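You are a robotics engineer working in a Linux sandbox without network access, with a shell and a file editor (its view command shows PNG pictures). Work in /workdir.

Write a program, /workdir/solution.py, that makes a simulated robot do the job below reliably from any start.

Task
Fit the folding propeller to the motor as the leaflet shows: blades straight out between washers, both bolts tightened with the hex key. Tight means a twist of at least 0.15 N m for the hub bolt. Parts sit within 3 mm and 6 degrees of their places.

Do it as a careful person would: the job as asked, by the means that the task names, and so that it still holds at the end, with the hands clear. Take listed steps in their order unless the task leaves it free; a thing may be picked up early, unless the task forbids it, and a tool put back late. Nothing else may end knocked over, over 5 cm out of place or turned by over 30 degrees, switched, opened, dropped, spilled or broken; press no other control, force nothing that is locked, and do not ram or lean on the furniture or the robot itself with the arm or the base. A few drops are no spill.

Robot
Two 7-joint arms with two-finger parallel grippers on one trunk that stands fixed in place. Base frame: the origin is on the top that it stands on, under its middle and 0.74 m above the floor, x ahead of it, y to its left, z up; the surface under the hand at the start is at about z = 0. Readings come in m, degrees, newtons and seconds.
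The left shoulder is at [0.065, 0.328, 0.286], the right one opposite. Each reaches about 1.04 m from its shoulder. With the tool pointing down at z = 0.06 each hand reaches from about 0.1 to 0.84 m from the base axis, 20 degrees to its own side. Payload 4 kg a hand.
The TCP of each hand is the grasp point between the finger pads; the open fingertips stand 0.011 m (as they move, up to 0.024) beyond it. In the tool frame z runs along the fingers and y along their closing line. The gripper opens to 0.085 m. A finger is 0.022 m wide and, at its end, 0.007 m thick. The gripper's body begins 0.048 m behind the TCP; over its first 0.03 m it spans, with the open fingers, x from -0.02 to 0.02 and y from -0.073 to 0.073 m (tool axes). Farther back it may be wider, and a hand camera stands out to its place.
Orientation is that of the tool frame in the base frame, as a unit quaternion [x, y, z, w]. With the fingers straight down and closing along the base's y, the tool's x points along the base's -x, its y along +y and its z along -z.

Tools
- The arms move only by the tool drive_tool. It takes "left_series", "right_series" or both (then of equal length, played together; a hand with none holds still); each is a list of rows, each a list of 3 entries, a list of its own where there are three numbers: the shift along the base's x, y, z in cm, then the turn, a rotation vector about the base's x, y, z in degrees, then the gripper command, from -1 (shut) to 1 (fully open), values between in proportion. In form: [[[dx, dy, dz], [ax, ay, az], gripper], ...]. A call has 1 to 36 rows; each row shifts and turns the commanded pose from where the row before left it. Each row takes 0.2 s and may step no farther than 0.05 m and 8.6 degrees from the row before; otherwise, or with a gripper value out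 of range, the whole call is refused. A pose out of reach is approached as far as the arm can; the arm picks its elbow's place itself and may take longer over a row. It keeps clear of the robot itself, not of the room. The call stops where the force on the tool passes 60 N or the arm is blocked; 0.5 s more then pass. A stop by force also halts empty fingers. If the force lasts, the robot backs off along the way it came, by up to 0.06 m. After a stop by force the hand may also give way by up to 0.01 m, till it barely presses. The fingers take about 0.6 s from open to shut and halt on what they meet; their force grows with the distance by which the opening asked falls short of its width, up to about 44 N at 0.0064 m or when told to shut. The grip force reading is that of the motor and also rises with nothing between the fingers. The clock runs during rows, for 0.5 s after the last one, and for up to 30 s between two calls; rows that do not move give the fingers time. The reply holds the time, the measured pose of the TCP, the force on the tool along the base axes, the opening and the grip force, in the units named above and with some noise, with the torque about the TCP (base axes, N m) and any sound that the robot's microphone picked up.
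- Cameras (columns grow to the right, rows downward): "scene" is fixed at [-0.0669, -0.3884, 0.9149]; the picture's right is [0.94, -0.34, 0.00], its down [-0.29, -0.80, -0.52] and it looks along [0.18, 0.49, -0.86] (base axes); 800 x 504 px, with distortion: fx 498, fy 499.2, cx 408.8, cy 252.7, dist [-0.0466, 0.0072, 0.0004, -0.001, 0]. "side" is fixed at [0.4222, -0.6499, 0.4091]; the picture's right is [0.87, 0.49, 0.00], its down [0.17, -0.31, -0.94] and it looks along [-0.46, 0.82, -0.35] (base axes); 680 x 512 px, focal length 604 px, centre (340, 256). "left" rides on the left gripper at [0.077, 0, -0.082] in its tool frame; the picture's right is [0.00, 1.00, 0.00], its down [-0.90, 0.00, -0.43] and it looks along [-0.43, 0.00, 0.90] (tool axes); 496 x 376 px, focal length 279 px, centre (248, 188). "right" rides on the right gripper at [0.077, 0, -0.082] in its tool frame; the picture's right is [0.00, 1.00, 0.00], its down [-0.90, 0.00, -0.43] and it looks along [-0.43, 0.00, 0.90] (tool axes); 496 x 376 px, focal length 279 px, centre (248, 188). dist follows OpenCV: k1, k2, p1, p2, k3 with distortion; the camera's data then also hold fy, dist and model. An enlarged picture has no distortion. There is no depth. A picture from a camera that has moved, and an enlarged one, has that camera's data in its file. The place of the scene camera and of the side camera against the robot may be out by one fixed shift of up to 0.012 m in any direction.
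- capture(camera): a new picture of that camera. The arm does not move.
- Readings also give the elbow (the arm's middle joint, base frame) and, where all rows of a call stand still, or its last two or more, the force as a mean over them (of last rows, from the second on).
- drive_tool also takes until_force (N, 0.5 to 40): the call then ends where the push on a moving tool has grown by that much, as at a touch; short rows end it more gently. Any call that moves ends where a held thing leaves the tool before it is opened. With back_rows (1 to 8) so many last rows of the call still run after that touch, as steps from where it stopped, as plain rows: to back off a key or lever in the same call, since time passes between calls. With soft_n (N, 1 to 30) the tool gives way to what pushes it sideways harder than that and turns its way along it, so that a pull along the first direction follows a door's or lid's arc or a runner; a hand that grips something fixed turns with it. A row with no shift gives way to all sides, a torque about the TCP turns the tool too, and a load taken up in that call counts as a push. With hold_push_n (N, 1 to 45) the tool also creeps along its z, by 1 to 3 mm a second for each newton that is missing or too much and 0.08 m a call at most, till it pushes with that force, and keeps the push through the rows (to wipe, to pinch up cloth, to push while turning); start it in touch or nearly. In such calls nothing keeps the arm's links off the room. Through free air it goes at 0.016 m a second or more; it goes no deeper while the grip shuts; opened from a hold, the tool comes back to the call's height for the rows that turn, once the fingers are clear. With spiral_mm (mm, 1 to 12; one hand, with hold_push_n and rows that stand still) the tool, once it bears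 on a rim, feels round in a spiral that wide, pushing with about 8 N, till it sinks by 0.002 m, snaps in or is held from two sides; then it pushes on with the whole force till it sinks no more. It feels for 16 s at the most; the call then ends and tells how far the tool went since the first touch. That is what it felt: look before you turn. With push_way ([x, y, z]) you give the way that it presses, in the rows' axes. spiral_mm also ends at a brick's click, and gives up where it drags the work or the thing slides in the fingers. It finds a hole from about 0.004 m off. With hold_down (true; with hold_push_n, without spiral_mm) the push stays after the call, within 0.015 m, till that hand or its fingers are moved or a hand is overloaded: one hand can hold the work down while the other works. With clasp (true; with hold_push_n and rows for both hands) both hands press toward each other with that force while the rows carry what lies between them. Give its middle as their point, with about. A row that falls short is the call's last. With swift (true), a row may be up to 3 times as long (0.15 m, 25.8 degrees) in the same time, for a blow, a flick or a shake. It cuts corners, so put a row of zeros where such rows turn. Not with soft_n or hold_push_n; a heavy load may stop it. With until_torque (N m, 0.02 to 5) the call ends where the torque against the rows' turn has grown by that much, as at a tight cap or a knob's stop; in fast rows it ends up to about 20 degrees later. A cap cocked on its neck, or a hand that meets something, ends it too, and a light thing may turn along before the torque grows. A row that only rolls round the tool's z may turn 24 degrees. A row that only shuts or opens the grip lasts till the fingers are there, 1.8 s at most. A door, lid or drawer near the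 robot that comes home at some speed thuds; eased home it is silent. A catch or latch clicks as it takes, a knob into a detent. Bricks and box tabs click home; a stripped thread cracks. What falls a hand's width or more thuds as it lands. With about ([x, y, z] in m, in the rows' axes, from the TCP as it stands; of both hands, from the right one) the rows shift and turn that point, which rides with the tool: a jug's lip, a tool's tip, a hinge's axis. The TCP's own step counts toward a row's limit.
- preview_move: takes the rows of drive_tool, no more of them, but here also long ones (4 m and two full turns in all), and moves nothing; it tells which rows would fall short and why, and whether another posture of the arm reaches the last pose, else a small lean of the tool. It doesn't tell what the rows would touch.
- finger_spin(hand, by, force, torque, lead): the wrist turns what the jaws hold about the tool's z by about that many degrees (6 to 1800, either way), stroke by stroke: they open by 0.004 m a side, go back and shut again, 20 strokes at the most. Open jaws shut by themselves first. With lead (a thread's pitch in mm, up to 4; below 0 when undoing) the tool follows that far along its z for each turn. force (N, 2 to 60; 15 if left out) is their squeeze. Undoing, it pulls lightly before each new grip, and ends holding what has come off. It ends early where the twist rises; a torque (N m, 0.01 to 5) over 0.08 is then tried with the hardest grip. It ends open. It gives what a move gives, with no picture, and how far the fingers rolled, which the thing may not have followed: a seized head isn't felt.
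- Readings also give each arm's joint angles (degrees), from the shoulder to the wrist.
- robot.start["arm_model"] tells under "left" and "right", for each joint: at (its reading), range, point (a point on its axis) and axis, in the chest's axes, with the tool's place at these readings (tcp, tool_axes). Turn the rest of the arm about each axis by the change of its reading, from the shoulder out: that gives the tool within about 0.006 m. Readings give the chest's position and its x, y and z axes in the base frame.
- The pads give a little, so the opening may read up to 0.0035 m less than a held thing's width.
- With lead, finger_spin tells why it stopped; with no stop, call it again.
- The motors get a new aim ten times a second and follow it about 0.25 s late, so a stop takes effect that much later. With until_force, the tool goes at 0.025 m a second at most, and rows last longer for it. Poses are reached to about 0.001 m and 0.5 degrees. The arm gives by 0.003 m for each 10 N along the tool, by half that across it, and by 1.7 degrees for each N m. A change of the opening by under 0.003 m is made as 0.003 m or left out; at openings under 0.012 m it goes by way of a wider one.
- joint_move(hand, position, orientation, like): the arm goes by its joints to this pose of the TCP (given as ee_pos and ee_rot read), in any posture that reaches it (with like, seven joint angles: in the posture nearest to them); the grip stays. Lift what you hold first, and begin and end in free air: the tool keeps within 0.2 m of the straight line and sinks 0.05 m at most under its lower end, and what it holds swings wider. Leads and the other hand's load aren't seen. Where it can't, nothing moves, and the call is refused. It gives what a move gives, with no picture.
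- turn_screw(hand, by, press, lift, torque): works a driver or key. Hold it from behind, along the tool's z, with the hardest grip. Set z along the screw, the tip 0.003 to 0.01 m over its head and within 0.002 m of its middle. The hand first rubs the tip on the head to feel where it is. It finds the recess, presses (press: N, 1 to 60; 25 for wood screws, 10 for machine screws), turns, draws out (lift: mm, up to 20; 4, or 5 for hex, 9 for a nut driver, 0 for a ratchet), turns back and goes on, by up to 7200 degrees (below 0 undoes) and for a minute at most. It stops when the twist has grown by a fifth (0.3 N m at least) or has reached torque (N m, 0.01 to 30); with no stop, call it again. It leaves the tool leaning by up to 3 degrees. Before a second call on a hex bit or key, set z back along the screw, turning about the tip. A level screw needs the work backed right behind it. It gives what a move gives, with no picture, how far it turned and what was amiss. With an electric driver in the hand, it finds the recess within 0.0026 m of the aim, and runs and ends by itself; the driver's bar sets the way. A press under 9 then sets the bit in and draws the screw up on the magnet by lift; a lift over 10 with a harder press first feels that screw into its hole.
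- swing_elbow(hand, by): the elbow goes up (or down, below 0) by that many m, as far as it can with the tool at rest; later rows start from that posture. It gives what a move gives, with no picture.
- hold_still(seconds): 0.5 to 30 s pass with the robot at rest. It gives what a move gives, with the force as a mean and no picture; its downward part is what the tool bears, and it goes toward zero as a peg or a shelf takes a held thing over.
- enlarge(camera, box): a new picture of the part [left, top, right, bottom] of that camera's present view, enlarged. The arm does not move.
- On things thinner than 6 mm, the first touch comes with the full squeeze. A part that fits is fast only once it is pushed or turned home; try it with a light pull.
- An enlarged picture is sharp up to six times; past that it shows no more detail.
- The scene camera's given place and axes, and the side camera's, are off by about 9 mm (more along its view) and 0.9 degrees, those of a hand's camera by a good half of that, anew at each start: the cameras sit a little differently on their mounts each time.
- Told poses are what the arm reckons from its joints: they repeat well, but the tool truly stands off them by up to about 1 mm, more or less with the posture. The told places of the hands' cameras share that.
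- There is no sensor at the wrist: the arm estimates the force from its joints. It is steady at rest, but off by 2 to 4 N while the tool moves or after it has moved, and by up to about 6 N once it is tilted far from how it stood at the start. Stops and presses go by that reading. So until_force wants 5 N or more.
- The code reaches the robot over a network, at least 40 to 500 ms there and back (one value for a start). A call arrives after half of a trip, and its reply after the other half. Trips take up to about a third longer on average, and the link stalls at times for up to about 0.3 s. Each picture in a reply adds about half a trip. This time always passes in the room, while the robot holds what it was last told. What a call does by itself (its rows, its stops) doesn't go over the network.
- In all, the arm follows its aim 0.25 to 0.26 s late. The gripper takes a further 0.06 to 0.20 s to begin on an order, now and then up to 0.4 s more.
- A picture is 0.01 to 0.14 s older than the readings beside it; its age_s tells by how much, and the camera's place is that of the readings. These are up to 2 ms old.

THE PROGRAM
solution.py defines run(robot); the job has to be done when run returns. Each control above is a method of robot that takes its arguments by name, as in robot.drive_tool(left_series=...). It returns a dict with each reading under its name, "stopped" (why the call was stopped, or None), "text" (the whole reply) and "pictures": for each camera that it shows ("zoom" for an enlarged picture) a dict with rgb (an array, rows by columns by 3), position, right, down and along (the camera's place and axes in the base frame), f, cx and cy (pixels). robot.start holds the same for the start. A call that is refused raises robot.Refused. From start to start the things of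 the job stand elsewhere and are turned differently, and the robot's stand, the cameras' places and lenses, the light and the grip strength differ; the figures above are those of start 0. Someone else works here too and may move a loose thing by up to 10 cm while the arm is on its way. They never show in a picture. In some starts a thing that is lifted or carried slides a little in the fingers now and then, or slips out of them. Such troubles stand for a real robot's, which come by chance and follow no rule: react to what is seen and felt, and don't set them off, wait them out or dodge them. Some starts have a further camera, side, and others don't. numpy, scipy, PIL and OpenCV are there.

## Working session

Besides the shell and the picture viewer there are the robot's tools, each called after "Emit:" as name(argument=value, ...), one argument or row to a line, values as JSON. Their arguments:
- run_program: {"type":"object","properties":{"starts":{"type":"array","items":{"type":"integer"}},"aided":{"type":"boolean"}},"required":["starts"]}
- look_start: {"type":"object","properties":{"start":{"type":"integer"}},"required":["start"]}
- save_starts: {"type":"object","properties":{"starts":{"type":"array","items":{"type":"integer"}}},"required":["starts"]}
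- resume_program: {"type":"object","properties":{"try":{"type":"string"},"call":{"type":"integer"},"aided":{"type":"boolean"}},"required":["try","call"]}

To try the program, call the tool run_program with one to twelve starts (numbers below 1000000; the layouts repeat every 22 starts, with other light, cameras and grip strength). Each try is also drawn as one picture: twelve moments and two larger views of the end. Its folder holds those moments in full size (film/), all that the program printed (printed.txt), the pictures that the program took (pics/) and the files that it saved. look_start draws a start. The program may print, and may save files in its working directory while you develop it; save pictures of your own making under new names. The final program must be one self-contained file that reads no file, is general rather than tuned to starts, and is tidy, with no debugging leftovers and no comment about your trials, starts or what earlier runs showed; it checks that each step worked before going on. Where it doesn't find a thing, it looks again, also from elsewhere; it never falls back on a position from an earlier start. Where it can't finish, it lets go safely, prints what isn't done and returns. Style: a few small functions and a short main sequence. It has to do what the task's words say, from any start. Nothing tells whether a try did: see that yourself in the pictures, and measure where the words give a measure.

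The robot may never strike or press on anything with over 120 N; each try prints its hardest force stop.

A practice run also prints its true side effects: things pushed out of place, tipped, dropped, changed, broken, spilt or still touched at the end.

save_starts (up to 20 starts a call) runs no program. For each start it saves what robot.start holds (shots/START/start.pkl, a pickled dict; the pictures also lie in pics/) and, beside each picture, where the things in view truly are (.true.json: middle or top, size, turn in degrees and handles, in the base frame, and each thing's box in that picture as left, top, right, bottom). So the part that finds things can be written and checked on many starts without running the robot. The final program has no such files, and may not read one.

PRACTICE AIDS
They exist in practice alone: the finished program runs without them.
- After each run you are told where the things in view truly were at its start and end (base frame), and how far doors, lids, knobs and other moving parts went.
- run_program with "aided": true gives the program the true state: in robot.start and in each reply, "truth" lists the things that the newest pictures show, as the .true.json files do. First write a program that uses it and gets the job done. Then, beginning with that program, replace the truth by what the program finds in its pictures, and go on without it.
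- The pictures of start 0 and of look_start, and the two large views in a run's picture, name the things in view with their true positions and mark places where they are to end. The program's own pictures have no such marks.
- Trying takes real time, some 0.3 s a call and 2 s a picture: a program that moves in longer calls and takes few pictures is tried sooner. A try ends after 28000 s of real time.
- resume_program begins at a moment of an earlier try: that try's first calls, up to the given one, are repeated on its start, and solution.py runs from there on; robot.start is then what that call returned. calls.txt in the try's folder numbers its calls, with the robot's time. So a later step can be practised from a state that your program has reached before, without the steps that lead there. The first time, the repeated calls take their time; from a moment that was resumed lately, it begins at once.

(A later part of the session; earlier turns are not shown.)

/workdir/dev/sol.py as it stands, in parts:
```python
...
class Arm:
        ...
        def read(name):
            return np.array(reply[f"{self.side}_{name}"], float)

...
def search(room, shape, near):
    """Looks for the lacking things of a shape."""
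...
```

```bash
cd /workdir; python3 dev/dr.py '075_*' | cut -c1-170 | head -70; grep -h "bears" runs/075_*/trace.txt | cut -c1-60
```

```text
== 075_start52

219 S7 p !pick F[314 -439 4]0° 
256 S3 swing 
276 S7 p !pick F[319 -519 4]0° 
391 S9 p !pick(the bolt has moved) p p !pick(the bolt has moved) p !pick(the bolt has moved) p p p 
560 S10 p T T
calls 742 time 1629.9 cpu 117
== 075_start62

189 S7 p !pick F[265 458 4]0° p !travel F[245 319 4]0° p !set_down F[278 305 4]0° p 
433 S3 
433 S10 p F F T p F F T 
767 S3
calls 782 time 1925.4 cpu 114
== 075_start63

253 S10 p T T
calls 415 time 973.9 cpu 40
== 075_start66

88 S3 p !pick F[214 504 6]0° p 
271 S9 p p !pick F[353 -263 6]90° p p 
416 S10 p T T
calls 732 time 1560.5 cpu 105
== 075_start68
F[168 -78 11]90° 
66 S1 p !pick F[54 -75 16]0° p 
223 S6 p !pick(the washer has moved) p 
286 S9 p p !pick F[381 -131 6]90° p p 
420 S10 p T T
calls 673 time 1617.8 cpu 141
== 075_start93

234 S9 p !travel F[-34 177 6]74°(off 6 true 180°) p !pick(the bolt has moved) drag F[-1 173 6]90° p p 
445 S10 p T T
calls 691 time 1816.9 cpu 251
[632]   bears True M 0.22
[716]   bears True M 0.07
[617]   bears True M 0.08
[736]   bears True M -0.11
[326]   bears True M -0.02
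[386]   bears True M -0.19
[503]   bears True M 0.02
[706]   bears True M 0.00
[493]   bears True M 0.18
[649]   bears True M 0.14
[516]   bears True M 0.10
[665]   bears True M 0.08
```

View /workdir/runs/075_start93/film.png

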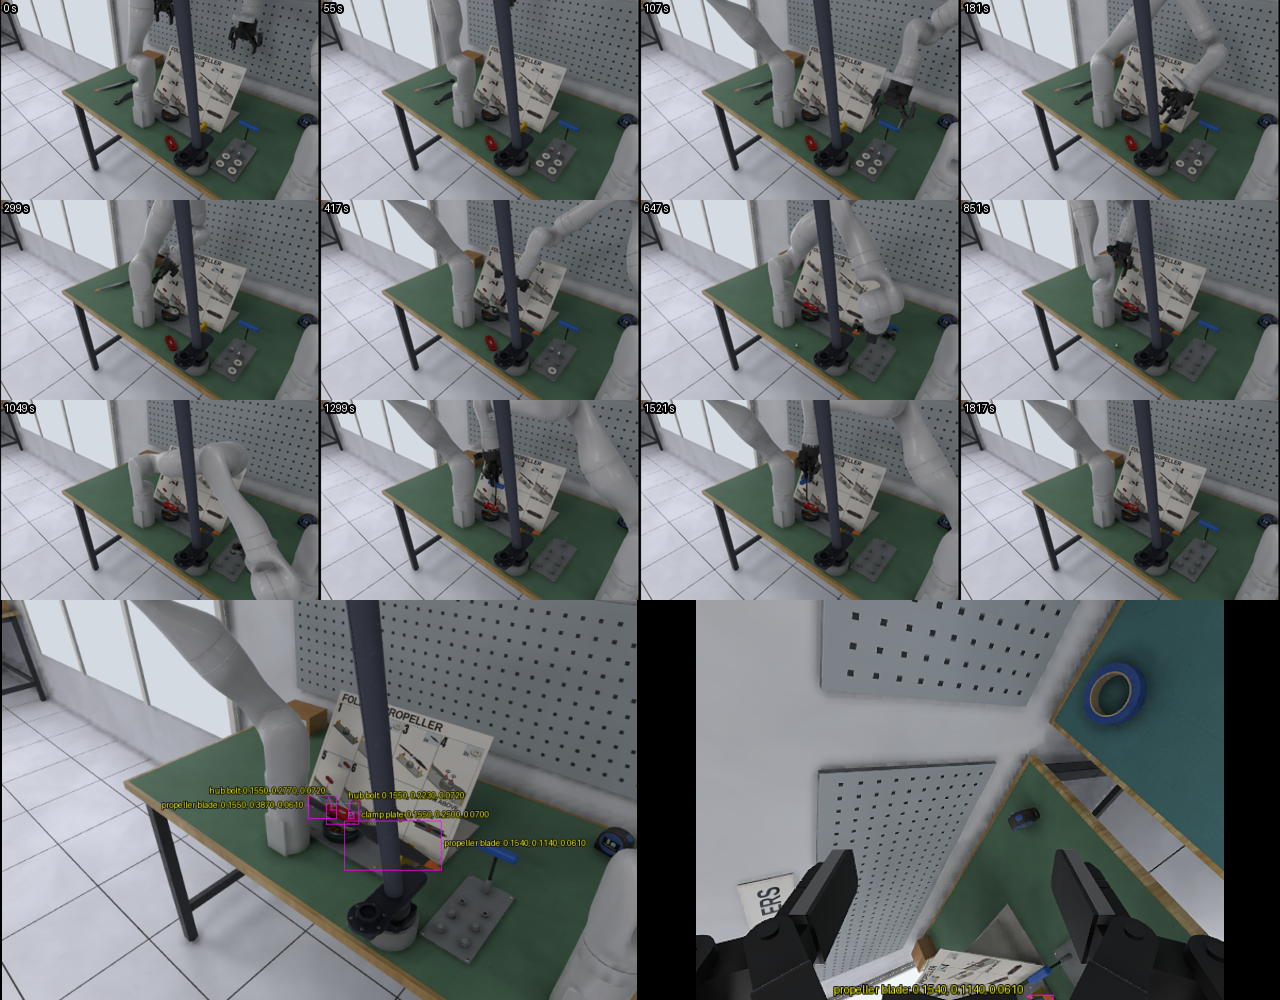

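Emit:
run_program(
  starts=[89,91,92,94,95,97,98,99,100,102,103,104],
  aided=true,
)

```text
start 89: the program ran to its end; ended at 1807 s after 793 calls; force stops 0; side effects: none; picture: runs/076_start89/film.png
truly, at the start (base frame, m): propeller blade middle [0.184, -0.017, 0.007], turned 163.0 degrees; nylon washer middle [0.245, 0.575, 0.016], turned 90.0 degrees; nylon washer middle [0.198, 0.575, 0.016], turned 90.0 degrees; propeller blade middle [0.203, -0.157, 0.007], turned -12.0 degrees; nylon washer middle [0.245, 0.625, 0.016], turned 90.0 degrees; nylon washer middle [0.198, 0.625, 0.016], turned 90.0 degrees; clamp plate middle [0.262, 0.17, 0.004], turned -158.0 degrees; hub bolt middle [0.137, 0.566, 0.012], turned 32.0 degrees; hub bolt middle [0.158, 0.605, 0.012], turned -40.0 degrees; t-handle hex key middle [0.095, 0.6, 0.066], turned 90.0 degrees; tape measure middle [-0.22, 0.77, 0.033], turned 73.0 degrees
truly, at the end (base frame, m): propeller blade middle [0.146, 0.387, 0.061], turned 90.0 degrees; nylon washer middle [0.146, 0.223, 0.053], turned 27.0 degrees; nylon washer middle [0.145, 0.277, 0.053], turned 48.0 degrees; propeller blade middle [0.144, 0.114, 0.061], turned -91.0 degrees; nylon washer middle [0.146, 0.223, 0.065], turned -86.0 degrees; nylon washer middle [0.146, 0.277, 0.065], turned 108.0 degrees; clamp plate middle [0.146, 0.25, 0.07], turned -90.0 degrees; hub bolt middle [0.145, 0.223, 0.072], turned -138.0 degrees; hub bolt middle [0.145, 0.277, 0.072], turned -74.0 degrees
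Trying again: the bolt has moved.
calls 793 time 1806.6 cpu 176

start 91: the program ran to its end; ended at 1167 s after 531 calls; force stops 0; side effects: none; picture: runs/076_start91/film.png
truly, at the start (base frame, m): propeller blade middle [0.262, 0.03, 0.007], turned -13.0 degrees; nylon washer middle [0.055, -0.575, 0.016], turned -90.0 degrees; nylon washer middle [0.102, -0.575, 0.016], turned -90.0 degrees; propeller blade middle [0.245, 0.218, 0.007], turned 47.0 degrees; nylon washer middle [0.055, -0.625, 0.016], turned -90.0 degrees; nylon washer middle [0.102, -0.625, 0.016], turned -90.0 degrees; clamp plate middle [0.056, -0.119, 0.004], turned -58.0 degrees; hub bolt middle [0.145, -0.575, 0.015], turned -90.0 degrees; hub bolt middle [0.164, -0.625, 0.012], turned -15.0 degrees; t-handle hex key middle [0.205, -0.6, 0.066], turned -90.0 degrees; washer carton middle [0.545, 0.255, 0.035], turned -86.0 degrees; leaflet middle [0.431, -0.37, 0.133], turned -78.0 degrees
truly, at the end (base frame, m): propeller blade middle [0.155, -0.387, 0.061], turned -90.0 degrees; nylon washer middle [0.155, -0.223, 0.053], turned 61.0 degrees; nylon washer middle [0.156, -0.277, 0.053], turned 42.0 degrees; propeller blade middle [0.155, -0.114, 0.061], turned 90.0 degrees; nylon washer middle [0.155, -0.223, 0.065], turned 71.0 degrees; nylon washer middle [0.155, -0.277, 0.065], turned 30.0 degrees; clamp plate middle [0.155, -0.25, 0.07], turned 90.0 degrees; hub bolt middle [0.155, -0.223, 0.072], turned 21.0 degrees; hub bolt middle [0.155, -0.277, 0.072], turned -91.0 degrees; t-handle hex key middle [0.205, -0.6, 0.066], turned -90.0 degrees
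Trying again: the right arm finds no free way.
calls 531 time 1167.3 cpu 111

start 92: the program ran to its end; ended at 1151 s after 492 calls; force stops 0; side effects: none; picture: runs/076_start92/film.png
truly, at the start (base frame, m): propeller blade middle [0.238, 0.077, 0.007], turned 0.0 degrees; nylon washer middle [0.055, -0.575, 0.016], turned -90.0 degrees; nylon washer middle [0.103, -0.575, 0.016], turned -88.0 degrees; propeller blade middle [0.177, 0.234, 0.007], turned 1.0 degrees; nylon washer middle [0.055, -0.625, 0.016], turned -90.0 degrees; nylon washer middle [0.102, -0.625, 0.016], turned -90.0 degrees; clamp plate middle [0.065, -0.225, 0.004], turned 126.0 degrees; hub bolt middle [0.145, -0.575, 0.015], turned -90.0 degrees; hub bolt middle [0.145, -0.625, 0.015], turned -90.0 degrees; t-handle hex key middle [0.205, -0.6, 0.066], turned -90.0 degrees; leaflet middle [0.364, -0.221, 0.133], turned -78.0 degrees
truly, at the end (base frame, m): propeller blade middle [0.155, -0.386, 0.061], turned -90.0 degrees; nylon washer middle [0.155, -0.223, 0.053], turned 60.0 degrees; nylon washer middle [0.155, -0.277, 0.053], turned 45.0 degrees; propeller blade middle [0.155, -0.113, 0.061], turned 90.0 degrees; nylon washer middle [0.155, -0.223, 0.065], turned 72.0 degrees; nylon washer middle [0.155, -0.277, 0.065], turned 30.0 degrees; clamp plate middle [0.156, -0.25, 0.07], turned 90.0 degrees; hub bolt middle [0.155, -0.223, 0.072], turned 20.0 degrees; hub bolt middle [0.155, -0.277, 0.072], turned -10.0 degrees; t-handle hex key middle [0.205, -0.601, 0.066], turned -90.0 degrees
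calls 492 time 1151.1 cpu 62

start 94: the program ran to its end; ended at 1750 s after 780 calls; force stops 0; side effects: none; picture: runs/076_start94/film.png
truly, at the start (base frame, m): propeller blade middle [0.26, 0.471, 0.007], turned -8.0 degrees; nylon washer middle [0.055, -0.075, 0.016], turned -90.0 degrees; nylon washer middle [0.102, -0.075, 0.016], turned -90.0 degrees; propeller blade middle [0.155, 0.616, 0.007], turned -31.0 degrees; nylon washer middle [0.055, -0.125, 0.016], turned -90.0 degrees; nylon washer middle [0.102, -0.125, 0.016], turned -90.0 degrees; clamp plate middle [0.061, 0.11, 0.004], turned -128.0 degrees; hub bolt middle [0.145, -0.075, 0.015], turned -90.0 degrees; hub bolt middle [0.145, -0.125, 0.015], turned -90.0 degrees; leaflet middle [0.39, 0.14, 0.133], turned -82.0 degrees; t-handle hex key middle [0.205, -0.1, 0.066], turned -90.0 degrees; washer carton middle [0.545, 0.755, 0.035], turned -86.0 degrees; tape measure middle [0.52, -0.27, 0.033], turned -107.0 degrees
truly, at the end (base frame, m): propeller blade middle [0.155, 0.386, 0.061], turned 90.0 degrees; nylon washer middle [0.155, 0.223, 0.053], turned -105.0 degrees; nylon washer middle [0.154, 0.277, 0.053], turned 153.0 degrees; propeller blade middle [0.154, 0.113, 0.061], turned -90.0 degrees; nylon washer middle [0.154, 0.223, 0.065], turned 106.0 degrees; nylon washer middle [0.154, 0.277, 0.065], turned 115.0 degrees; clamp plate middle [0.154, 0.25, 0.07], turned 90.0 degrees; hub bolt middle [0.155, 0.223, 0.072], turned 5.0 degrees; hub bolt middle [0.155, 0.277, 0.072], turned 17.0 degrees
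calls 780 time 1750.0 cpu 101

start 95: the program ran to its end; ended at 878 s after 410 calls; force stops 0; side effects: fp low1 on the floor; picture: runs/076_start95/film.png
truly, at the start (base frame, m): propeller blade middle [0.176, -0.504, 0.007], turned -148.0 degrees; nylon washer middle [0.245, 0.075, 0.016], turned 90.0 degrees; nylon washer middle [0.198, 0.075, 0.016], turned 90.0 degrees; propeller blade middle [0.096, -0.687, 0.007], turned -177.0 degrees; nylon washer middle [0.245, 0.125, 0.016], turned 90.0 degrees; nylon washer middle [0.198, 0.125, 0.016], turned 90.0 degrees; clamp plate middle [0.063, -0.21, 0.004], turned -107.0 degrees; hub bolt middle [0.155, 0.075, 0.015], turned 90.0 degrees; hub bolt middle [0.139, 0.126, 0.012], turned 37.0 degrees
truly, at the end (base frame, m): propeller blade middle [0.145, -0.386, 0.061], turned -90.0 degrees; nylon washer middle [0.144, -0.223, 0.053], turned -145.0 degrees; nylon washer middle [0.145, -0.277, 0.053], turned 120.0 degrees; propeller blade middle [0.145, -0.113, 0.061], turned 90.0 degrees; nylon washer middle [0.661, -0.193, -0.726], turned -22.0 degrees; nylon washer middle [0.145, -0.277, 0.066], turned 138.0 degrees; clamp plate middle [0.063, -0.21, 0.004], turned -107.0 degrees; hub bolt middle [0.155, 0.075, 0.015], turned 90.0 degrees; hub bolt middle [0.139, 0.126, 0.012], turned 37.0 degrees
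Stopped: a washer is nowhere to be seen. Not done: fit a washer, fit a clamp plate, fit a bolt, fit a bolt, tighten a bolt, tighten a bolt.
calls 410 time 877.7 cpu 246

start 97: the program ran to its end; ended at 2078 s after 829 calls; force stops 0; side effects: none; picture: runs/076_start97/film.png
truly, at the start (base frame, m): propeller blade middle [0.175, -0.471, 0.007], turned -169.0 degrees; nylon washer middle [0.295, 0.125, 0.016], turned 90.0 degrees; nylon washer middle [0.248, 0.125, 0.016], turned 90.0 degrees; propeller blade middle [0.183, -0.648, 0.007], turned 167.0 degrees; nylon washer middle [0.295, 0.175, 0.016], turned 90.0 degrees; nylon washer middle [0.248, 0.175, 0.016], turned 90.0 degrees; clamp plate middle [0.324, -0.004, 0.004], turned -25.0 degrees; hub bolt middle [0.205, 0.125, 0.015], turned 90.0 degrees; hub bolt middle [0.205, 0.175, 0.015], turned 90.0 degrees; t-handle hex key middle [0.145, 0.15, 0.066], turned 90.0 degrees
truly, at the end (base frame, m): propeller blade middle [0.195, -0.336, 0.061], turned -90.0 degrees; nylon washer middle [0.195, -0.227, 0.053], turned -135.0 degrees; nylon washer middle [0.195, -0.173, 0.065], turned -59.0 degrees; propeller blade middle [0.194, -0.063, 0.061], turned 91.0 degrees; nylon washer middle [0.195, -0.228, 0.065], turned 177.0 degrees; nylon washer middle [0.195, -0.173, 0.053], turned -118.0 degrees; clamp plate middle [0.195, -0.2, 0.07], turned 90.0 degrees; hub bolt middle [0.195, -0.173, 0.072], turned -117.0 degrees; hub bolt middle [0.195, -0.227, 0.072], turned -155.0 degrees
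Trying again: the washer has moved.
calls 829 time 2078.2 cpu 256

start 98: the program ran to its end; ended at 1131 s after 523 calls; force stops 0; side effects: none; picture: runs/076_start98/film.png
truly, at the start (base frame, m): propeller blade middle [0.146, 0.569, 0.007], turned 2.0 degrees; nylon washer middle [0.055, -0.075, 0.016], turned -90.0 degrees; nylon washer middle [0.102, -0.075, 0.016], turned -90.0 degrees; propeller blade middle [0.157, 0.712, 0.007], turned 21.0 degrees; nylon washer middle [0.055, -0.125, 0.016], turned -90.0 degrees; nylon washer middle [0.102, -0.125, 0.016], turned -90.0 degrees; clamp plate middle [0.121, -0.232, 0.004], turned 165.0 degrees; hub bolt middle [0.145, -0.075, 0.015], turned -90.0 degrees; hub bolt middle [0.145, -0.125, 0.015], turned -90.0 degrees; leaflet middle [0.451, 0.159, 0.133], turned -86.0 degrees; t-handle hex key middle [0.205, -0.1, 0.066], turned -90.0 degrees; tape measure middle [0.52, -0.27, 0.033], turned -107.0 degrees; washer carton middle [0.545, 0.755, 0.035], turned -86.0 degrees
truly, at the end (base frame, m): propeller blade middle [0.155, 0.386, 0.061], turned 90.0 degrees; nylon washer middle [0.155, 0.222, 0.053], turned -105.0 degrees; nylon washer middle [0.155, 0.277, 0.053], turned -58.0 degrees; propeller blade middle [0.155, 0.113, 0.061], turned -90.0 degrees; nylon washer middle [0.154, 0.223, 0.065], turned 101.0 degrees; nylon washer middle [0.155, 0.277, 0.065], turned 115.0 degrees; clamp plate middle [0.155, 0.25, 0.07], turned 90.0 degrees; hub bolt middle [0.155, 0.223, 0.072], turned 2.0 degrees; hub bolt middle [0.155, 0.277, 0.072], turned 22.0 degrees
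calls 523 time 1130.6 cpu 69

start 99: the program ran to its end; ended at 1776 s after 824 calls; force stops 0; side effects: none; picture: runs/076_start99/film.png
truly, at the start (base frame, m): propeller blade middle [0.234, 0.07, 0.007], turned 5.0 degrees; nylon washer middle [0.055, -0.575, 0.016], turned -90.0 degrees; nylon washer middle [0.102, -0.575, 0.016], turned -90.0 degrees; propeller blade middle [0.22, 0.236, 0.007], turned 48.0 degrees; nylon washer middle [0.055, -0.625, 0.016], turned -90.0 degrees; nylon washer middle [0.102, -0.625, 0.016], turned -90.0 degrees; clamp plate middle [0.051, -0.1, 0.004], turned -8.0 degrees; hub bolt middle [0.169, -0.566, 0.012], turned 40.0 degrees; hub bolt middle [0.145, -0.625, 0.015], turned -90.0 degrees; t-handle hex key middle [0.205, -0.6, 0.066], turned -90.0 degrees; leaflet middle [0.397, -0.25, 0.133], turned -90.0 degrees
truly, at the end (base frame, m): propeller blade middle [0.157, -0.386, 0.061], turned -89.0 degrees; nylon washer middle [0.155, -0.223, 0.053], turned 59.0 degrees; nylon washer middle [0.156, -0.276, 0.053], turned 42.0 degrees; propeller blade middle [0.155, -0.114, 0.061], turned 90.0 degrees; nylon washer middle [0.155, -0.223, 0.065], turned 75.0 degrees; nylon washer middle [0.155, -0.277, 0.065], turned -50.0 degrees; clamp plate middle [0.155, -0.25, 0.07], turned 90.0 degrees; hub bolt middle [0.155, -0.277, 0.072], turned -45.0 degrees; hub bolt middle [0.155, -0.223, 0.072], turned 80.0 degrees; t-handle hex key middle [0.204, -0.599, 0.066], turned -90.0 degrees
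calls 824 time 1776.3 cpu 122

start 100: the program ran to its end; ended at 2114 s after 1015 calls; force stops 0; side effects: none; picture: runs/076_start100/film.png
truly, at the start (base frame, m): propeller blade middle [0.137, -0.569, 0.007], turned -176.0 degrees; nylon washer middle [0.245, 0.075, 0.016], turned 90.0 degrees; nylon washer middle [0.198, 0.075, 0.016], turned 90.0 degrees; propeller blade middle [0.005, -0.683, 0.007], turned -171.0 degrees; nylon washer middle [0.245, 0.125, 0.016], turned 90.0 degrees; nylon washer middle [0.198, 0.125, 0.016], turned 90.0 degrees; clamp plate middle [0.251, -0.201, 0.004], turned 96.0 degrees; hub bolt middle [0.155, 0.075, 0.015], turned 90.0 degrees; hub bolt middle [0.142, 0.123, 0.012], turned 73.0 degrees
truly, at the end (base frame, m): propeller blade middle [0.145, -0.387, 0.061], turned -90.0 degrees; nylon washer middle [0.145, -0.277, 0.053], turned 147.0 degrees; nylon washer middle [0.145, -0.223, 0.053], turned 156.0 degrees; propeller blade middle [0.145, -0.114, 0.061], turned 90.0 degrees; nylon washer middle [0.144, -0.223, 0.065], turned -121.0 degrees; nylon washer middle [0.145, -0.276, 0.065], turned 136.0 degrees; clamp plate middle [0.145, -0.25, 0.07], turned 90.0 degrees; hub bolt middle [0.145, -0.223, 0.072], turned -138.0 degrees; hub bolt middle [0.145, -0.277, 0.072], turned 54.0 degrees
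Trying again: the washer has moved.
Trying again: the washer has moved.
Trying again: the washer has moved.
Trying again: the washer has moved.
Trying again: the washer has moved.
Trying again: the washer has moved.
calls 1015 time 2114.4 cpu 248

start 102: the program ran to its end; ended at 1099 s after 524 calls; force stops 0; side effects: none; picture: runs/076_start102/film.png
truly, at the start (base frame, m): propeller blade middle [0.212, 0.494, 0.007], turned -172.0 degrees; nylon washer middle [0.055, -0.075, 0.016], turned -90.0 degrees; nylon washer middle [0.102, -0.075, 0.016], turned -90.0 degrees; propeller blade middle [0.123, 0.591, 0.007], turned -6.0 degrees; nylon washer middle [0.055, -0.125, 0.016], turned -90.0 degrees; nylon washer middle [0.102, -0.125, 0.016], turned -90.0 degrees; clamp plate middle [0.043, 0.181, 0.004], turned -101.0 degrees; hub bolt middle [0.145, -0.075, 0.015], turned -90.0 degrees; hub bolt middle [0.145, -0.125, 0.015], turned -90.0 degrees; leaflet middle [0.388, 0.144, 0.133], turned -89.0 degrees; t-handle hex key middle [0.205, -0.1, 0.066], turned -90.0 degrees; tape measure middle [0.52, -0.27, 0.033], turned -107.0 degrees; washer carton middle [0.545, 0.755, 0.035], turned -86.0 degrees
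truly, at the end (base frame, m): propeller blade middle [0.154, 0.387, 0.061], turned 90.0 degrees; nylon washer middle [0.155, 0.277, 0.053], turned -75.0 degrees; nylon washer middle [0.154, 0.223, 0.053], turned -106.0 degrees; propeller blade middle [0.155, 0.113, 0.061], turned -90.0 degrees; nylon washer middle [0.155, 0.277, 0.065], turned 116.0 degrees; nylon washer middle [0.155, 0.223, 0.065], turned 102.0 degrees; clamp plate middle [0.154, 0.25, 0.07], turned -90.0 degrees; hub bolt middle [0.155, 0.223, 0.072], turned 1.0 degrees; hub bolt middle [0.155, 0.277, 0.072], turned 14.0 degrees
calls 524 time 1099.4 cpu 67

start 103: the program ran to its end; ended at 1482 s after 779 calls; force stops 0; side effects: none; picture: runs/076_start103/film.png
truly, at the start (base frame, m): propeller blade middle [0.115, 0.56, 0.007], turned -4.0 degrees; nylon washer middle [0.055, -0.075, 0.016], turned -90.0 degrees; nylon washer middle [0.102, -0.075, 0.016], turned -86.0 degrees; propeller blade middle [0.126, 0.738, 0.007], turned 112.0 degrees; nylon washer middle [0.055, -0.125, 0.016], turned -90.0 degrees; nylon washer middle [0.102, -0.125, 0.016], turned -90.0 degrees; clamp plate middle [0.077, -0.203, 0.004], turned -171.0 degrees; hub bolt middle [0.145, -0.075, 0.015], turned -90.0 degrees; hub bolt middle [0.145, -0.125, 0.015], turned -90.0 degrees; t-handle hex key middle [0.205, -0.1, 0.066], turned -90.0 degrees; leaflet middle [0.381, 0.258, 0.133], turned -111.0 degrees; washer carton middle [0.545, 0.755, 0.035], turned -86.0 degrees; tape measure middle [0.52, -0.27, 0.033], turned -107.0 degrees
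truly, at the end (base frame, m): propeller blade middle [0.155, 0.386, 0.061], turned 90.0 degrees; nylon washer middle [0.154, 0.222, 0.053], turned 92.0 degrees; nylon washer middle [0.155, 0.277, 0.053], turned -55.0 degrees; propeller blade middle [0.154, 0.114, 0.061], turned -90.0 degrees; nylon washer middle [0.154, 0.223, 0.065], turned 100.0 degrees; nylon washer middle [0.155, 0.277, 0.065], turned 113.0 degrees; clamp plate middle [0.155, 0.25, 0.07], turned 90.0 degrees; hub bolt middle [0.155, 0.223, 0.072], turned 11.0 degrees; hub bolt middle [0.155, 0.277, 0.072], turned 17.0 degrees
calls 779 time 1482.1 cpu 122

start 104: the program ran to its end; ended at 1403 s after 591 calls; force stops 0; side effects: none; picture: runs/076_start104/film.png
truly, at the start (base frame, m): propeller blade middle [0.204, 0.012, 0.007], turned -158.0 degrees; nylon washer middle [0.245, 0.575, 0.016], turned 90.0 degrees; nylon washer middle [0.198, 0.575, 0.016], turned 90.0 degrees; propeller blade middle [0.085, -0.175, 0.007], turned -152.0 degrees; nylon washer middle [0.245, 0.625, 0.016], turned 90.0 degrees; nylon washer middle [0.198, 0.625, 0.016], turned 90.0 degrees; clamp plate middle [0.162, 0.514, 0.004], turned 164.0 degrees; hub bolt middle [0.155, 0.575, 0.015], turned 90.0 degrees; hub bolt middle [0.155, 0.625, 0.015], turned 90.0 degrees; t-handle hex key middle [0.095, 0.6, 0.066], turned 90.0 degrees; tape measure middle [-0.22, 0.77, 0.033], turned 73.0 degrees
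truly, at the end (base frame, m): propeller blade middle [0.146, 0.387, 0.061], turned 90.0 degrees; nylon washer middle [0.145, 0.223, 0.053], turned -58.0 degrees; nylon washer middle [0.145, 0.277, 0.053], turned 47.0 degrees; propeller blade middle [0.144, 0.114, 0.061], turned -91.0 degrees; nylon washer middle [0.144, 0.223, 0.065], turned -73.0 degrees; nylon washer middle [0.145, 0.277, 0.065], turned 106.0 degrees; clamp plate middle [0.145, 0.25, 0.07], turned 90.0 degrees; hub bolt middle [0.145, 0.223, 0.072], turned -76.0 degrees; hub bolt middle [0.145, 0.277, 0.072], turned 47.0 degrees
calls 591 time 1402.9 cpu 98
```

```bash
cd /workdir; python3 dev/dr.py '076_*' | cut -c1-230 | grep -v "^$" | head -80
```

```text
== 076_start100
39 S1 p !travel F[197 -47 8]15° p !pick(the washer has moved) p !pick(the washer has moved) p !pick(the washer has moved) p !pick(the washer has moved) drag F[198 -49 8]14° p !pick(the washer has moved) drag F[199 -47 10]5° p 
132 S2 drag F[200 -49 10]5°(off 3 true 22°) p !pick F[198 -40 7]19° p !pick(the washer has moved) p 
328 S9 p p p 
434 S10 p F T p !travel F[275 -125 8]87° p !set_down F[63 112 24]132° p p p F T
calls 1015 time 2114.4 cpu 248
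== 076_start102
83 S3 p p 
268 S10 p T T
calls 524 time 1099.4 cpu 67
== 076_start103
67 S2 p !travel F[50 211 1]0° p 
309 S10 p F F p F F T p !pick F[205 -100 99]2° p F T
calls 779 time 1482.1 cpu 122
== 076_start104
185 S7 drag F[222 512 4]0° p 
299 S10 p F T T
calls 591 time 1402.9 cpu 98
== 076_start89
F[156 607 12]90° 
71 S2 p !travel F[238 348 1]0° p 
117 S3 p !travel F[185 148 11]14° p !set_down F[187 -64 6]0° p 
305 S8 p !pick(the bolt has moved) p p p p 
388 S9 p p 
458 S10 p F p T F F T
calls 793 time 1806.6 cpu 176
== 076_start91
237 S9 p !travel(the right arm finds no free way) p p 
337 S10 p T T
calls 531 time 1167.3 cpu 111
== 076_start92
270 S10 p f T T
calls 492 time 1151.1 cpu 62
== 076_start94
88 S3 p p 
126 S4 p !pick F[141 626 6]0° p 
303 S10 p !travel F[261 -66 9]90° p p T F T
calls 780 time 1750.0 cpu 101
== 076_start95
67 S2 p !travel F[228 -64 1]0° p !travel F[141 -121 9]0° p 
200 S6 p !travel !search(a washer is nowhere to be seen)
calls 410 time 877.7 cpu 246
== 076_start97
41 S1 p !travel F[288 171 26]5°(off 10 true 0°) p 
158 S2 p !travel F[216 76 1]0° p !pick F[215 77 1]0° p 
307 S6 p !pick F[222 162 6]0° p !pick F[226 168 6]0° p !travel F[255 -5 7]28° p !pick(the washer has moved) p !feel_down 
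389 S7 p !travel F[350 -238 4]0° p 
488 S10 p T p F F F p F T
calls 829 time 2078.2 cpu 256
== 076_start98
268 S10 p T T
calls 523 time 1130.6 cpu 69
== 076_start99
87 S3 p !set_down F[151 -371 61]4° swing 
204 S5 p !travel F[122 -489 1]0° p 
338 S9 p p 
409 S10 p F F p F T F f p
calls 824 time 1776.3 cpu 122
```

```bash
cd /workdir; grep -n "STEP\|!!" runs/076_start95/trace.txt | cut -c1-150 | head -20; sed -n 240,323p dev/src/f_planning.py
```

```text
17:[41] STEP 0 fit a washer 1 t 101 cpu 21
27:[67] STEP 1 fit a washer 2 t 154 cpu 22
34:[77] !! in travel : a washer is lost
48:[85] STEP 2 fit a washer 2 t 207 cpu 30
55:[96] !! in travel : a washer is lost
64:[104] STEP 3 fit a washer 2 t 258 cpu 37
74:[125] STEP 4 fit a blade 3 t 295 cpu 38
85:[152] STEP 5 fit a blade 4 t 344 cpu 40
95:[175] STEP 6 fit a washer 5 t 393 cpu 44
105:[200] STEP 7 fit a washer 6 t 439 cpu 46
113:[212] !! in travel : a washer is lost
237:[406] !! in search : a washer is nowhere to be seen
    return finest(options)[1:]


def steadied(arm, postures, rows):
    """Postures near the given ones in which the held part's pose has these third rows: its slant and its height."""
    held = arm.chain.forward(postures)[0] @ arm.in_hand
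    up = (held[:, :3, :3] @ rows[:, :3, None])[..., 0]
    axes = np.cross(up, (0, 0, 1)) + 1e-9
    lean = np.arctan2(norm(axes, axis=1), up[:, 2]) / norm(axes, axis=1)
    held[:, :3, :3], held[:, 2, 3] = Rotation.from_rotvec(axes * lean[:, None]).as_matrix() @ held[:, :3, :3], rows[:, 3]
    return arm.chain.polished(postures, held @ inv(arm.in_hand), 4)


def leg(arm, a, b, steady):
    """Postures from a to b, straight in the joints or, if steady, evenly in the held part's slant and height."""
    postures = np.linspace(a, b, int(np.abs(b - a) @ (9, 9, 7, 7, 5, 5, 3) / 15) + 2)
    if not steady:
        return postures
    first, last = arm.chain.forward(np.array([a, b]))[0] @ arm.in_hand
    return steadied(arm, postures, np.linspace(first[2], last[2], len(postures)))


def route(space, start, goal, steady, spare):
    """Legs that lead from one posture to another, or None. Only near an end may they have less clearance than is to spare."""
    def free(a, b):
        postures = leg(arm, a, b, steady)
        needs = (at_ends + 0.15 * cdist(postures, [start, goal]) - 0.5).min(1).clip(max=spare)
        return np.abs(np.diff(postures, axis=0)).max() < 12 and all(map(np.greater, space.clearances(postures), needs))

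    def shortened(path):
        reach = next((i for i in range(len(path) - 1, 1, -1) if free(path[0], path[i])), 1)
        return [leg(arm, path[0], path[reach], steady)] + (shortened(path[reach:]) if reach + 1 < len(path) else [])

    arm, trees = space.arm, [[[start]], [[goal]]]       # each tree a list of paths from its root
    at_ends = list(space.clearances(np.array([start, goal])))
    for attempt in range(300 if steady else 600):
        grown, other = trees[attempt % 2], trees[1 - attempt % 2]
        path = grown[0]
        if attempt:
            aim = start + DICE.random() * (goal - start) + DICE.normal(0, 15 + attempt / 12, 7)
            path = min(grown, key=lambda p: norm(p[-1] - aim))
            aim = path[-1] + (aim - path[-1]) * min(1, DICE.uniform(15, 60) / norm(aim - path[-1]))
            if steady:
                row = (arm.chain.forward(grown[0][0][None])[0] @ arm.in_hand)[:, 2]
                aim = steadied(arm, aim[None], row + (0, 0, 0, DICE.uniform(0, 30 + attempt)))[0]
            if not free(path[-1], aim):
                continue
            path = path + [aim]
            grown.append(path)
        back = min(other, key=lambda p: norm(p[-1] - path[-1]))
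        if free(path[-1], back[-1]):
            whole = path + back[::-1]
            return shortened(whole[::-1] if attempt % 2 else whole)
    return None


def waypoints(chain, postures):
    """Those postures of a leg between which the joints can go straight, and the tool does nearly so."""
    tools, direct = (chain.forward(p)[0] for p in (postures, np.linspace(postures[0], postures[-1], len(postures))))
    half = len(postures) // 2
    stray = (norm(direct - tools, axis=1) @ (50, 50, 50, 1)).max()
    bulge = norm(direct[half, :3, 3] - direct[[0, -1], :3, 3].mean(0))
    if half < 2 or stray < 18 and bulge < 35 and np.abs(postures[-1] - postures[0]).max() < 130:
        return [postures[-1]]
    return waypoints(chain, postures[:half + 1]) + waypoints(chain, postures[half:])


def travel(room, arm, goal):
    """Takes an arm to a posture, after parking the other one. What it holds is carried level where that can be."""
    other = room.other(arm)
    if goal is not PARKED and other.busy:
        travel(room, other, PARKED)
    for spare in (0, 5, 10, 15):        # a way that the robot refuses has passed too close to itself
        space = Space(room, arm, 15, other.joints, arm.part)
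        legs = arm.part and route(space, arm.joints, goal, True, spare) or route(space, arm.joints, goal, False, spare)
        if not legs:
            break
        with suppress(arm.robot.Refused):
            for posture in [posture for postures in legs for posture in waypoints(arm.chain, postures)]:
                if arm.swing(posture):
                    raise Bump(f"the {arm.side} arm was stopped on its way")
            return
    raise Trouble(f"the {arm.side} arm finds no free way")
```

```bash
cd /workdir; sed -n 105,114p runs/076_start95/trace.txt | cut -c1-220; sed -n 200,214p runs/076_start95/calls.txt | cut -c1-260; cat dev/src/d_arms.py | sed -n 85,216p
```

```text
[200] STEP 7 fit a washer 6 t 439 cpu 46
[200]  pick washer l m-0.9 t25 yaw-45 at [244. 125.  15.] w 30 42.0
[205]    #50 look_again washer q1.00 n149 [ 0.5  1.2  0.3 -0.  -0.   0. ] TRUE-seen [ 0.2 -1.1 -0.5] yaw 89.7 tilt 0.0
[208]    feel False short 0.5 F [-2.  1.  1.] 
[210]    gap 30.0
[210]  set l m-0.6 t25 yaw105 at [ 146. -223.   67.]
[212] STOPPED joint_move stopped (left hand): the held thing left the tool; the commanded pose is now the measured one
[212] TEXT heard: thud
[212] !! in travel : a washer is lost
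[212] search washer [247. -22.  97.]
200 439.0 s enlarge
201 441.6 s joint_move
202 447.9 s joint_move
203 454.2 s joint_move
204 456.4 s joint_move
205 456.5 s enlarge
206 457.9 s drive_tool
207 459.3 s drive_tool
208 461.9 s drive_tool
209 463.7 s drive_tool
210 465.5 s drive_tool
211 467.7 s joint_move
212 469.8 s joint_move
213 471.8 s drive_tool
214 479.0 s joint_move
        fore = np.linspace(pivots[:, 3], pivots[:, 5], 8, axis=1)[:, 1:]
        radii = np.r_[56, 52, 48, 48, 48, 48, 52, 60, 52, 46, 42, 42, 42, 44, 48]
        return np.dstack([np.hstack([upper, fore]), np.tile(radii, (len(pivots), 1))])

    def balls(self, posture):
        """Balls round the whole arm and its hand."""
        (tool,), pivots, _ = self.forward(posture[None])
        wrist, middle, tip = put(tool, [(0, 0, -self.lengths[2]), (25, 0, -130), (0, 0, -10)])
        return np.vstack([self.column(), self.links(pivots)[0], beads(wrist, middle, 50), beads(middle, tip, 85)])


class Arm:
    """One arm with its gripper and camera."""

    def __init__(self, robot, side):
        self.robot, self.side, self.chain = robot, side, Chain(robot.start, side)
        self.grip = 1.0
        self.part, self.in_hand = None, None        # what it holds, and its pose in the tool's frame
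        self.least_gap = 0.0                        # fingers closer than this have lost it
        self.greys = []                             # the tints of grey things in each of the camera's pictures
        self.note(robot.start)
        self.aim = self.tool                        # the commanded pose
        self.mount = inv(self.tool) @ camera_pose(robot.start["pictures"][side])

    @property
    def busy(self):
        return bool(np.abs(self.joints - PARKED).max() > 12)

    @property
    def held(self):
        """The pose of what the hand holds."""
        return self.tool @ self.in_hand

    def note(self, reply):
        def read(name):
            return np.array(reply[f"{self.side}_{name}"], float)

        self.tool = pose(1000 * read("ee_pos"), Rotation.from_quat(read("ee_rot")).as_rotvec(degrees=True))
        self.joints, self.gap = read("joint angles"), 1000 * read("finger_gap")
        self.force, self.moment = read("ft_force"), read("moment")

    def call(self, control, path=(), **arguments):
        """Runs a control that commands the poses of a path. Gives why it was stopped, or None."""
        reply = getattr(self.robot, control)(**arguments)
        self.note(reply)
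        stopped, path = reply["stopped"], [self.aim, *path]
        self.aim = min(path, key=self.miss) if stopped else path[-1]
        if self.miss(self.aim) > 4 or stopped and "measured" in stopped:
            self.aim = self.tool
        if self.part:
            self.part.pose = self.held
            if self.gap < self.least_gap:
                lost, self.part = self.part, None
                raise Lost(lost)
        return stopped

    def miss(self, T):
        return norm(step_between(self.tool, T) * (1, 1, 1, 2, 2, 2))

    def drive(self, steps, **options):
        steps = np.array(steps, float)
        rows = [[(step[:3] / 10).tolist(), step[3:].tolist(), self.grip] for step in steps]
        path = accumulate(np.repeat(steps / 10, 10, axis=0), nudged, initial=self.aim)
        return self.call("drive_tool", path, **{f"{self.side}_series": rows}, **options)

    def move(self, T, stride=12.0, **options):
        """Goes straight to the pose T, by at most stride mm in each row."""
        step = step_between(self.aim, T)
        count = min(36, int(max(norm(step[:3]) / stride, norm(step[3:]) / 5)) + 1)
        return self.drive([step / count] * count, **options)

    def bring(self, T, **options):
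        """Takes what the hand holds straight to the pose T."""
        return self.move(T @ inv(self.in_hand), **options)

    def rise_to(self, z):
        self.move(at(z=max(0, z - self.aim[2, 3])) @ self.aim)

    def swing(self, posture):
        T = self.chain.forward(posture[None])[0][0]
        return self.call("joint_move", [T], hand=self.side, position=(T[:3, 3] / 1000).tolist(),
                         orientation=Rotation.from_matrix(T[:3, :3]).as_quat().tolist(), like=posture.tolist())

    def jaws(self, *gaps):
        """Opens or shuts the fingers to each of the gaps in turn."""
        rows = [[[0, 0, 0], [0, 0, 0], float(2 * gap / OPEN - 1)] for gap in gaps]
        if rows[-1][2] != self.grip:
            self.grip = rows[-1][2]
            self.call("drive_tool", **{f"{self.side}_series": rows})

    def view(self, picture):
        view = View(picture, self.tool @ self.mount)
        view.hand = [put(self.tool, solid) for solid in finger_solids(self.gap)]
        return view

    def snap(self):
        view = self.view(self.robot.capture(camera=self.side)["pictures"][self.side])
        if (grey := view.colours["grey"] > 0).any():
            self.greys.append(np.percentile(tints(view.rgb)[grey], 35, axis=0))
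        return view

    def zoom(self, points, margin, shape=None):
        """An enlarged picture of what lies within a margin of one or more points, made plain for the shape that is sought."""
        whole, points = self.wide_view, np.reshape(points, (-1, 3))
        whole.camera = self.tool @ self.mount
        pixels = whole.project(points)
        share = (np.ptp(pixels, axis=0) + 2 * margin * whole.scale(points.mean(0))) / whole.size
        half = whole.size / 2 * np.clip(share.max(), 0.17, 0.99)
        middle = np.clip((pixels.min(0) + pixels.max(0)) / 2, half, whole.size - half)
        box = np.r_[middle - half, middle + half].round().astype(int).tolist()
        picture = self.robot.enlarge(camera=self.side, box=box)["pictures"]["zoom"]
        if shape is WASHER:
            picture = {**picture, "rgb": cream_first(picture["rgb"], np.median(self.greys, 0))}
        return self.view(picture)

    def calibrate(self):
        """Finds how the camera really sits on the hand, from how it sees the finger pads."""
        self.wide_view, told = self.snap(), self.mount[:3, :3]
        for gap in (66, 58, 74, 66):
            self.jaws(gap)
            self.call("hold_still", seconds=0.5)
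            view = self.zoom(self.tool[:3, 3], gap / 2 + 12)
            view.hand = []
            guesses = [at(*view.camera[:3, 2] * depth) @ self.tool for depth in range(-16, 17, 2)]
            fit = match(view, pad_marks(self.gap), guesses, 20, (4, 4, 4, 0.7, 0.7, 0.7))
            self.mount = inv(fit.pose) @ view.camera
            if fit.quality > 0.85:
                return
            self.mount[:3, :3] = told
        raise Trouble(f"the {self.side} camera does not show the fingers clearly")
```

```bash
cd /workdir; cat dev/dr.py | head -40; grep -h -A14 "in travel : a washer is lost" runs/076_start103/trace.txt | cut -c1-170
```

```text
"""one line per mishap"""
import sys,re,glob
for d in sorted(sum((glob.glob('/workdir/runs/'+a) for a in sys.argv[1:]),[])):
    print('==',d[14:]); out=[]; last=None
    for l in open(d+'/trace.txt'):
        n=int(l[1:l.index(']')]); l=re.sub(r'\s+',' ',l).replace('[ ','[').replace('. ',' ').replace('.]',']')
        if m:=re.search(r'STEP \d+ .* (\d+) t ',l):
            if m[1]!=last: out.append('\n%d S%s'%(n,m[1])); last=m[1]
        elif m:=re.search(r'DROP (\w)',l): out.append('DROP')
        elif m:=re.search(r'\] found (\[.*?\]) slant (\d+)(?: TRUE-seen \[(.*?)\].*tilt (\d+))?',l):
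            e=max(abs(float(x)) for x in m[3].split()) if m[3] else None
            out.append('F%s%s°%s'%(m[1],m[2],'?' if e is None else '' if e<3 and abs(int(m[2])%180-int(m[4])%180)<20 else '(off %.0f true %s°)'%(e,m[4])))
        elif '] drag' in l: out.append('drag')
        elif '] swing' in l: out.append('swing')
        elif '] pick' in l: out.append('p')
        elif m:=re.search(r'!! in (\w+) : (.*)',l):
            if not (out[-1] in('DROP','drag') and 'is lost' in m[2]): out.append('!%s%s'%(m[1],'' if 'is lost' in m[2] else '('+m[2].strip()[:34]+')'))
        elif m:=re.search(r'\] tight (\w)',l): out.append(m[1])
    print(re.sub(r'\n\d+ S\d+ p ?(?=\n)','',' '.join(out))); print(open(d+'/printed.txt').read().strip().split('\n')[-1][:100])
[77] !! in travel : a washer is lost
[77] search washer [161.  87. 127.]
[81]    #15 stray washer 1.19 f282 [ 51. 212.  -0.] slant 0 head 137 TRUE-seen [-0.1  0.3 -0.2] yaw -74.0 tilt 0.0
[81]    #16 stray washer 1.19 f282 [ 102. -122.   18.] slant 0 head 91 TRUE-seen [-0.4 -2.8 -3.2] yaw -90.0 tilt 0.0
[81]    #17 stray washer 1.19 f282 [  56. -122.   18.] slant 0 head 110 TRUE-seen [-1.  -2.8 -3.2] yaw -90.0 tilt 0.0
[81]    #18 stray washer 0.57 f282 [153. 213.  58.] slant 20 head 60 TRUE-seen [ 1.4 63.1 -6.2] yaw 65.0 tilt 0.0
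[82]    #19 stray washer 1.10 f1410 [ 51. 211.  -0.] slant 0 head -87 TRUE-seen [ 0.4  0.5 -0.2] yaw -74.0 tilt 0.0
[82] found [ 50. 211.   1.] slant 0 TRUE-seen [ 0.4  0.5 -0.2] yaw -74.0 tilt 0.0
[82]  inspect
[84]    #20 look_down_on washer q0.85 n179 [-0.3  0.7 -0.  -0.  -0.   0.6] TRUE-seen [-0.  -0.5 -0. ] yaw -25.6 tilt 0.0
[84]  inspected [1, 10]
[84] STEP 2 fit a washer 2 t 174 cpu 28
[84]  pick washer r m-5.2 t25 yaw-90 at [ 51. 211.  -0.] w 30 37
[95]    #21 look_again washer q0.88 n188 [ 0.1 -0.  -0.  -0.  -0.  -0. ] TRUE-seen [ 0.3  0.6 -0.2] yaw -74.0 tilt 0.0
[98]    feel True short 4.9 F [-0. -0. -1.] 
```

```bash
cd /workdir; cat > dev/drops.py <<'E'
import re,glob,numpy as np,sys
rows=[]
for d in sorted(glob.glob('/workdir/runs/0[5-9]*')):
    try: L=open(d+'/trace.txt').read().split('\n')
    except: continue
    for i,l in enumerate(L):
        m=re.search(r'!! in (\w+) : a (.*) is lost',l)
        if not m: continue
        if any('DROP' in x for x in L[max(0,i-4):i]): continue
        if not any('left the tool' in x for x in L[max(0,i-4):i]): continue
        s=next((x for x in L[i:i+4] if '] search' in x),None)
        if not s: continue
        p=np.array(re.search(r'\[([-\d\. ]+)\]\s*$',s[6:])[1].split(),float)
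        f=None
        for x in L[i+2:]:
            if '] found' in x: f=np.array(re.search(r'found \[([-\d\. ]+)\]',x)[1].split(),float); break
            if 'nowhere' in x: break
        rows.append((d[14:],m[1],m[2],p,f))
for name in ('washer','bolt','blade','clamp plate','hex key'):
    print(name)
    o=[]
    for d,w,n,p,f in sorted(rows,key=lambda r:r[3][2]):
        if n==name: o.append('%s%.0f:%s'%(w[0],p[2],'LOST' if f is None else '%.0f'%np.linalg.norm((f-p)[:2])))
    print(' '.join(o))
E
python3 dev/drops.py
```

```text
washer
p1:0 p6:9 p16:9 p16:1 p19:7 p19:2 p19:13 p22:6 p25:7 p27:8 p28:14 p32:4 p39:1 p62:1 s66:91 s66:LOST p66:14 p67:1 p71:62 t72:80 t76:LOST p77:21 t79:51 t80:34 t82:73 t83:115 t84:115 t84:57 t86:81 t87:13 t89:98 t94:3 t96:7 t97:9 t97:LOST t99:38 t101:75 t104:120 t107:16 t110:239 t110:7 t119:21 t120:94 t127:166 t128:78 t148:201 t152:16 t159:99
bolt
p34:4 p35:4 p36:2 p36:10 t69:95 t73:87 t73:90 t90:70 t105:299 t116:149 t173:54 t182:272 t285:6
blade
p56:2 p65:6 p65:6 p66:4 t74:85 t90:68 t94:39 t96:39 t116:35 t124:111 t127:142 t141:90
clamp plate
p64:2 s71:96 f71:98 s71:98 t89:55 t112:58 t128:101
hex key
p68:177 p143:1 p145:3 p145:4 p148:2 p148:8 t151:88 t159:79 p160:160 p160:3 p160:4 p161:4 t168:49 k196:178 t198:127 t206:58
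```

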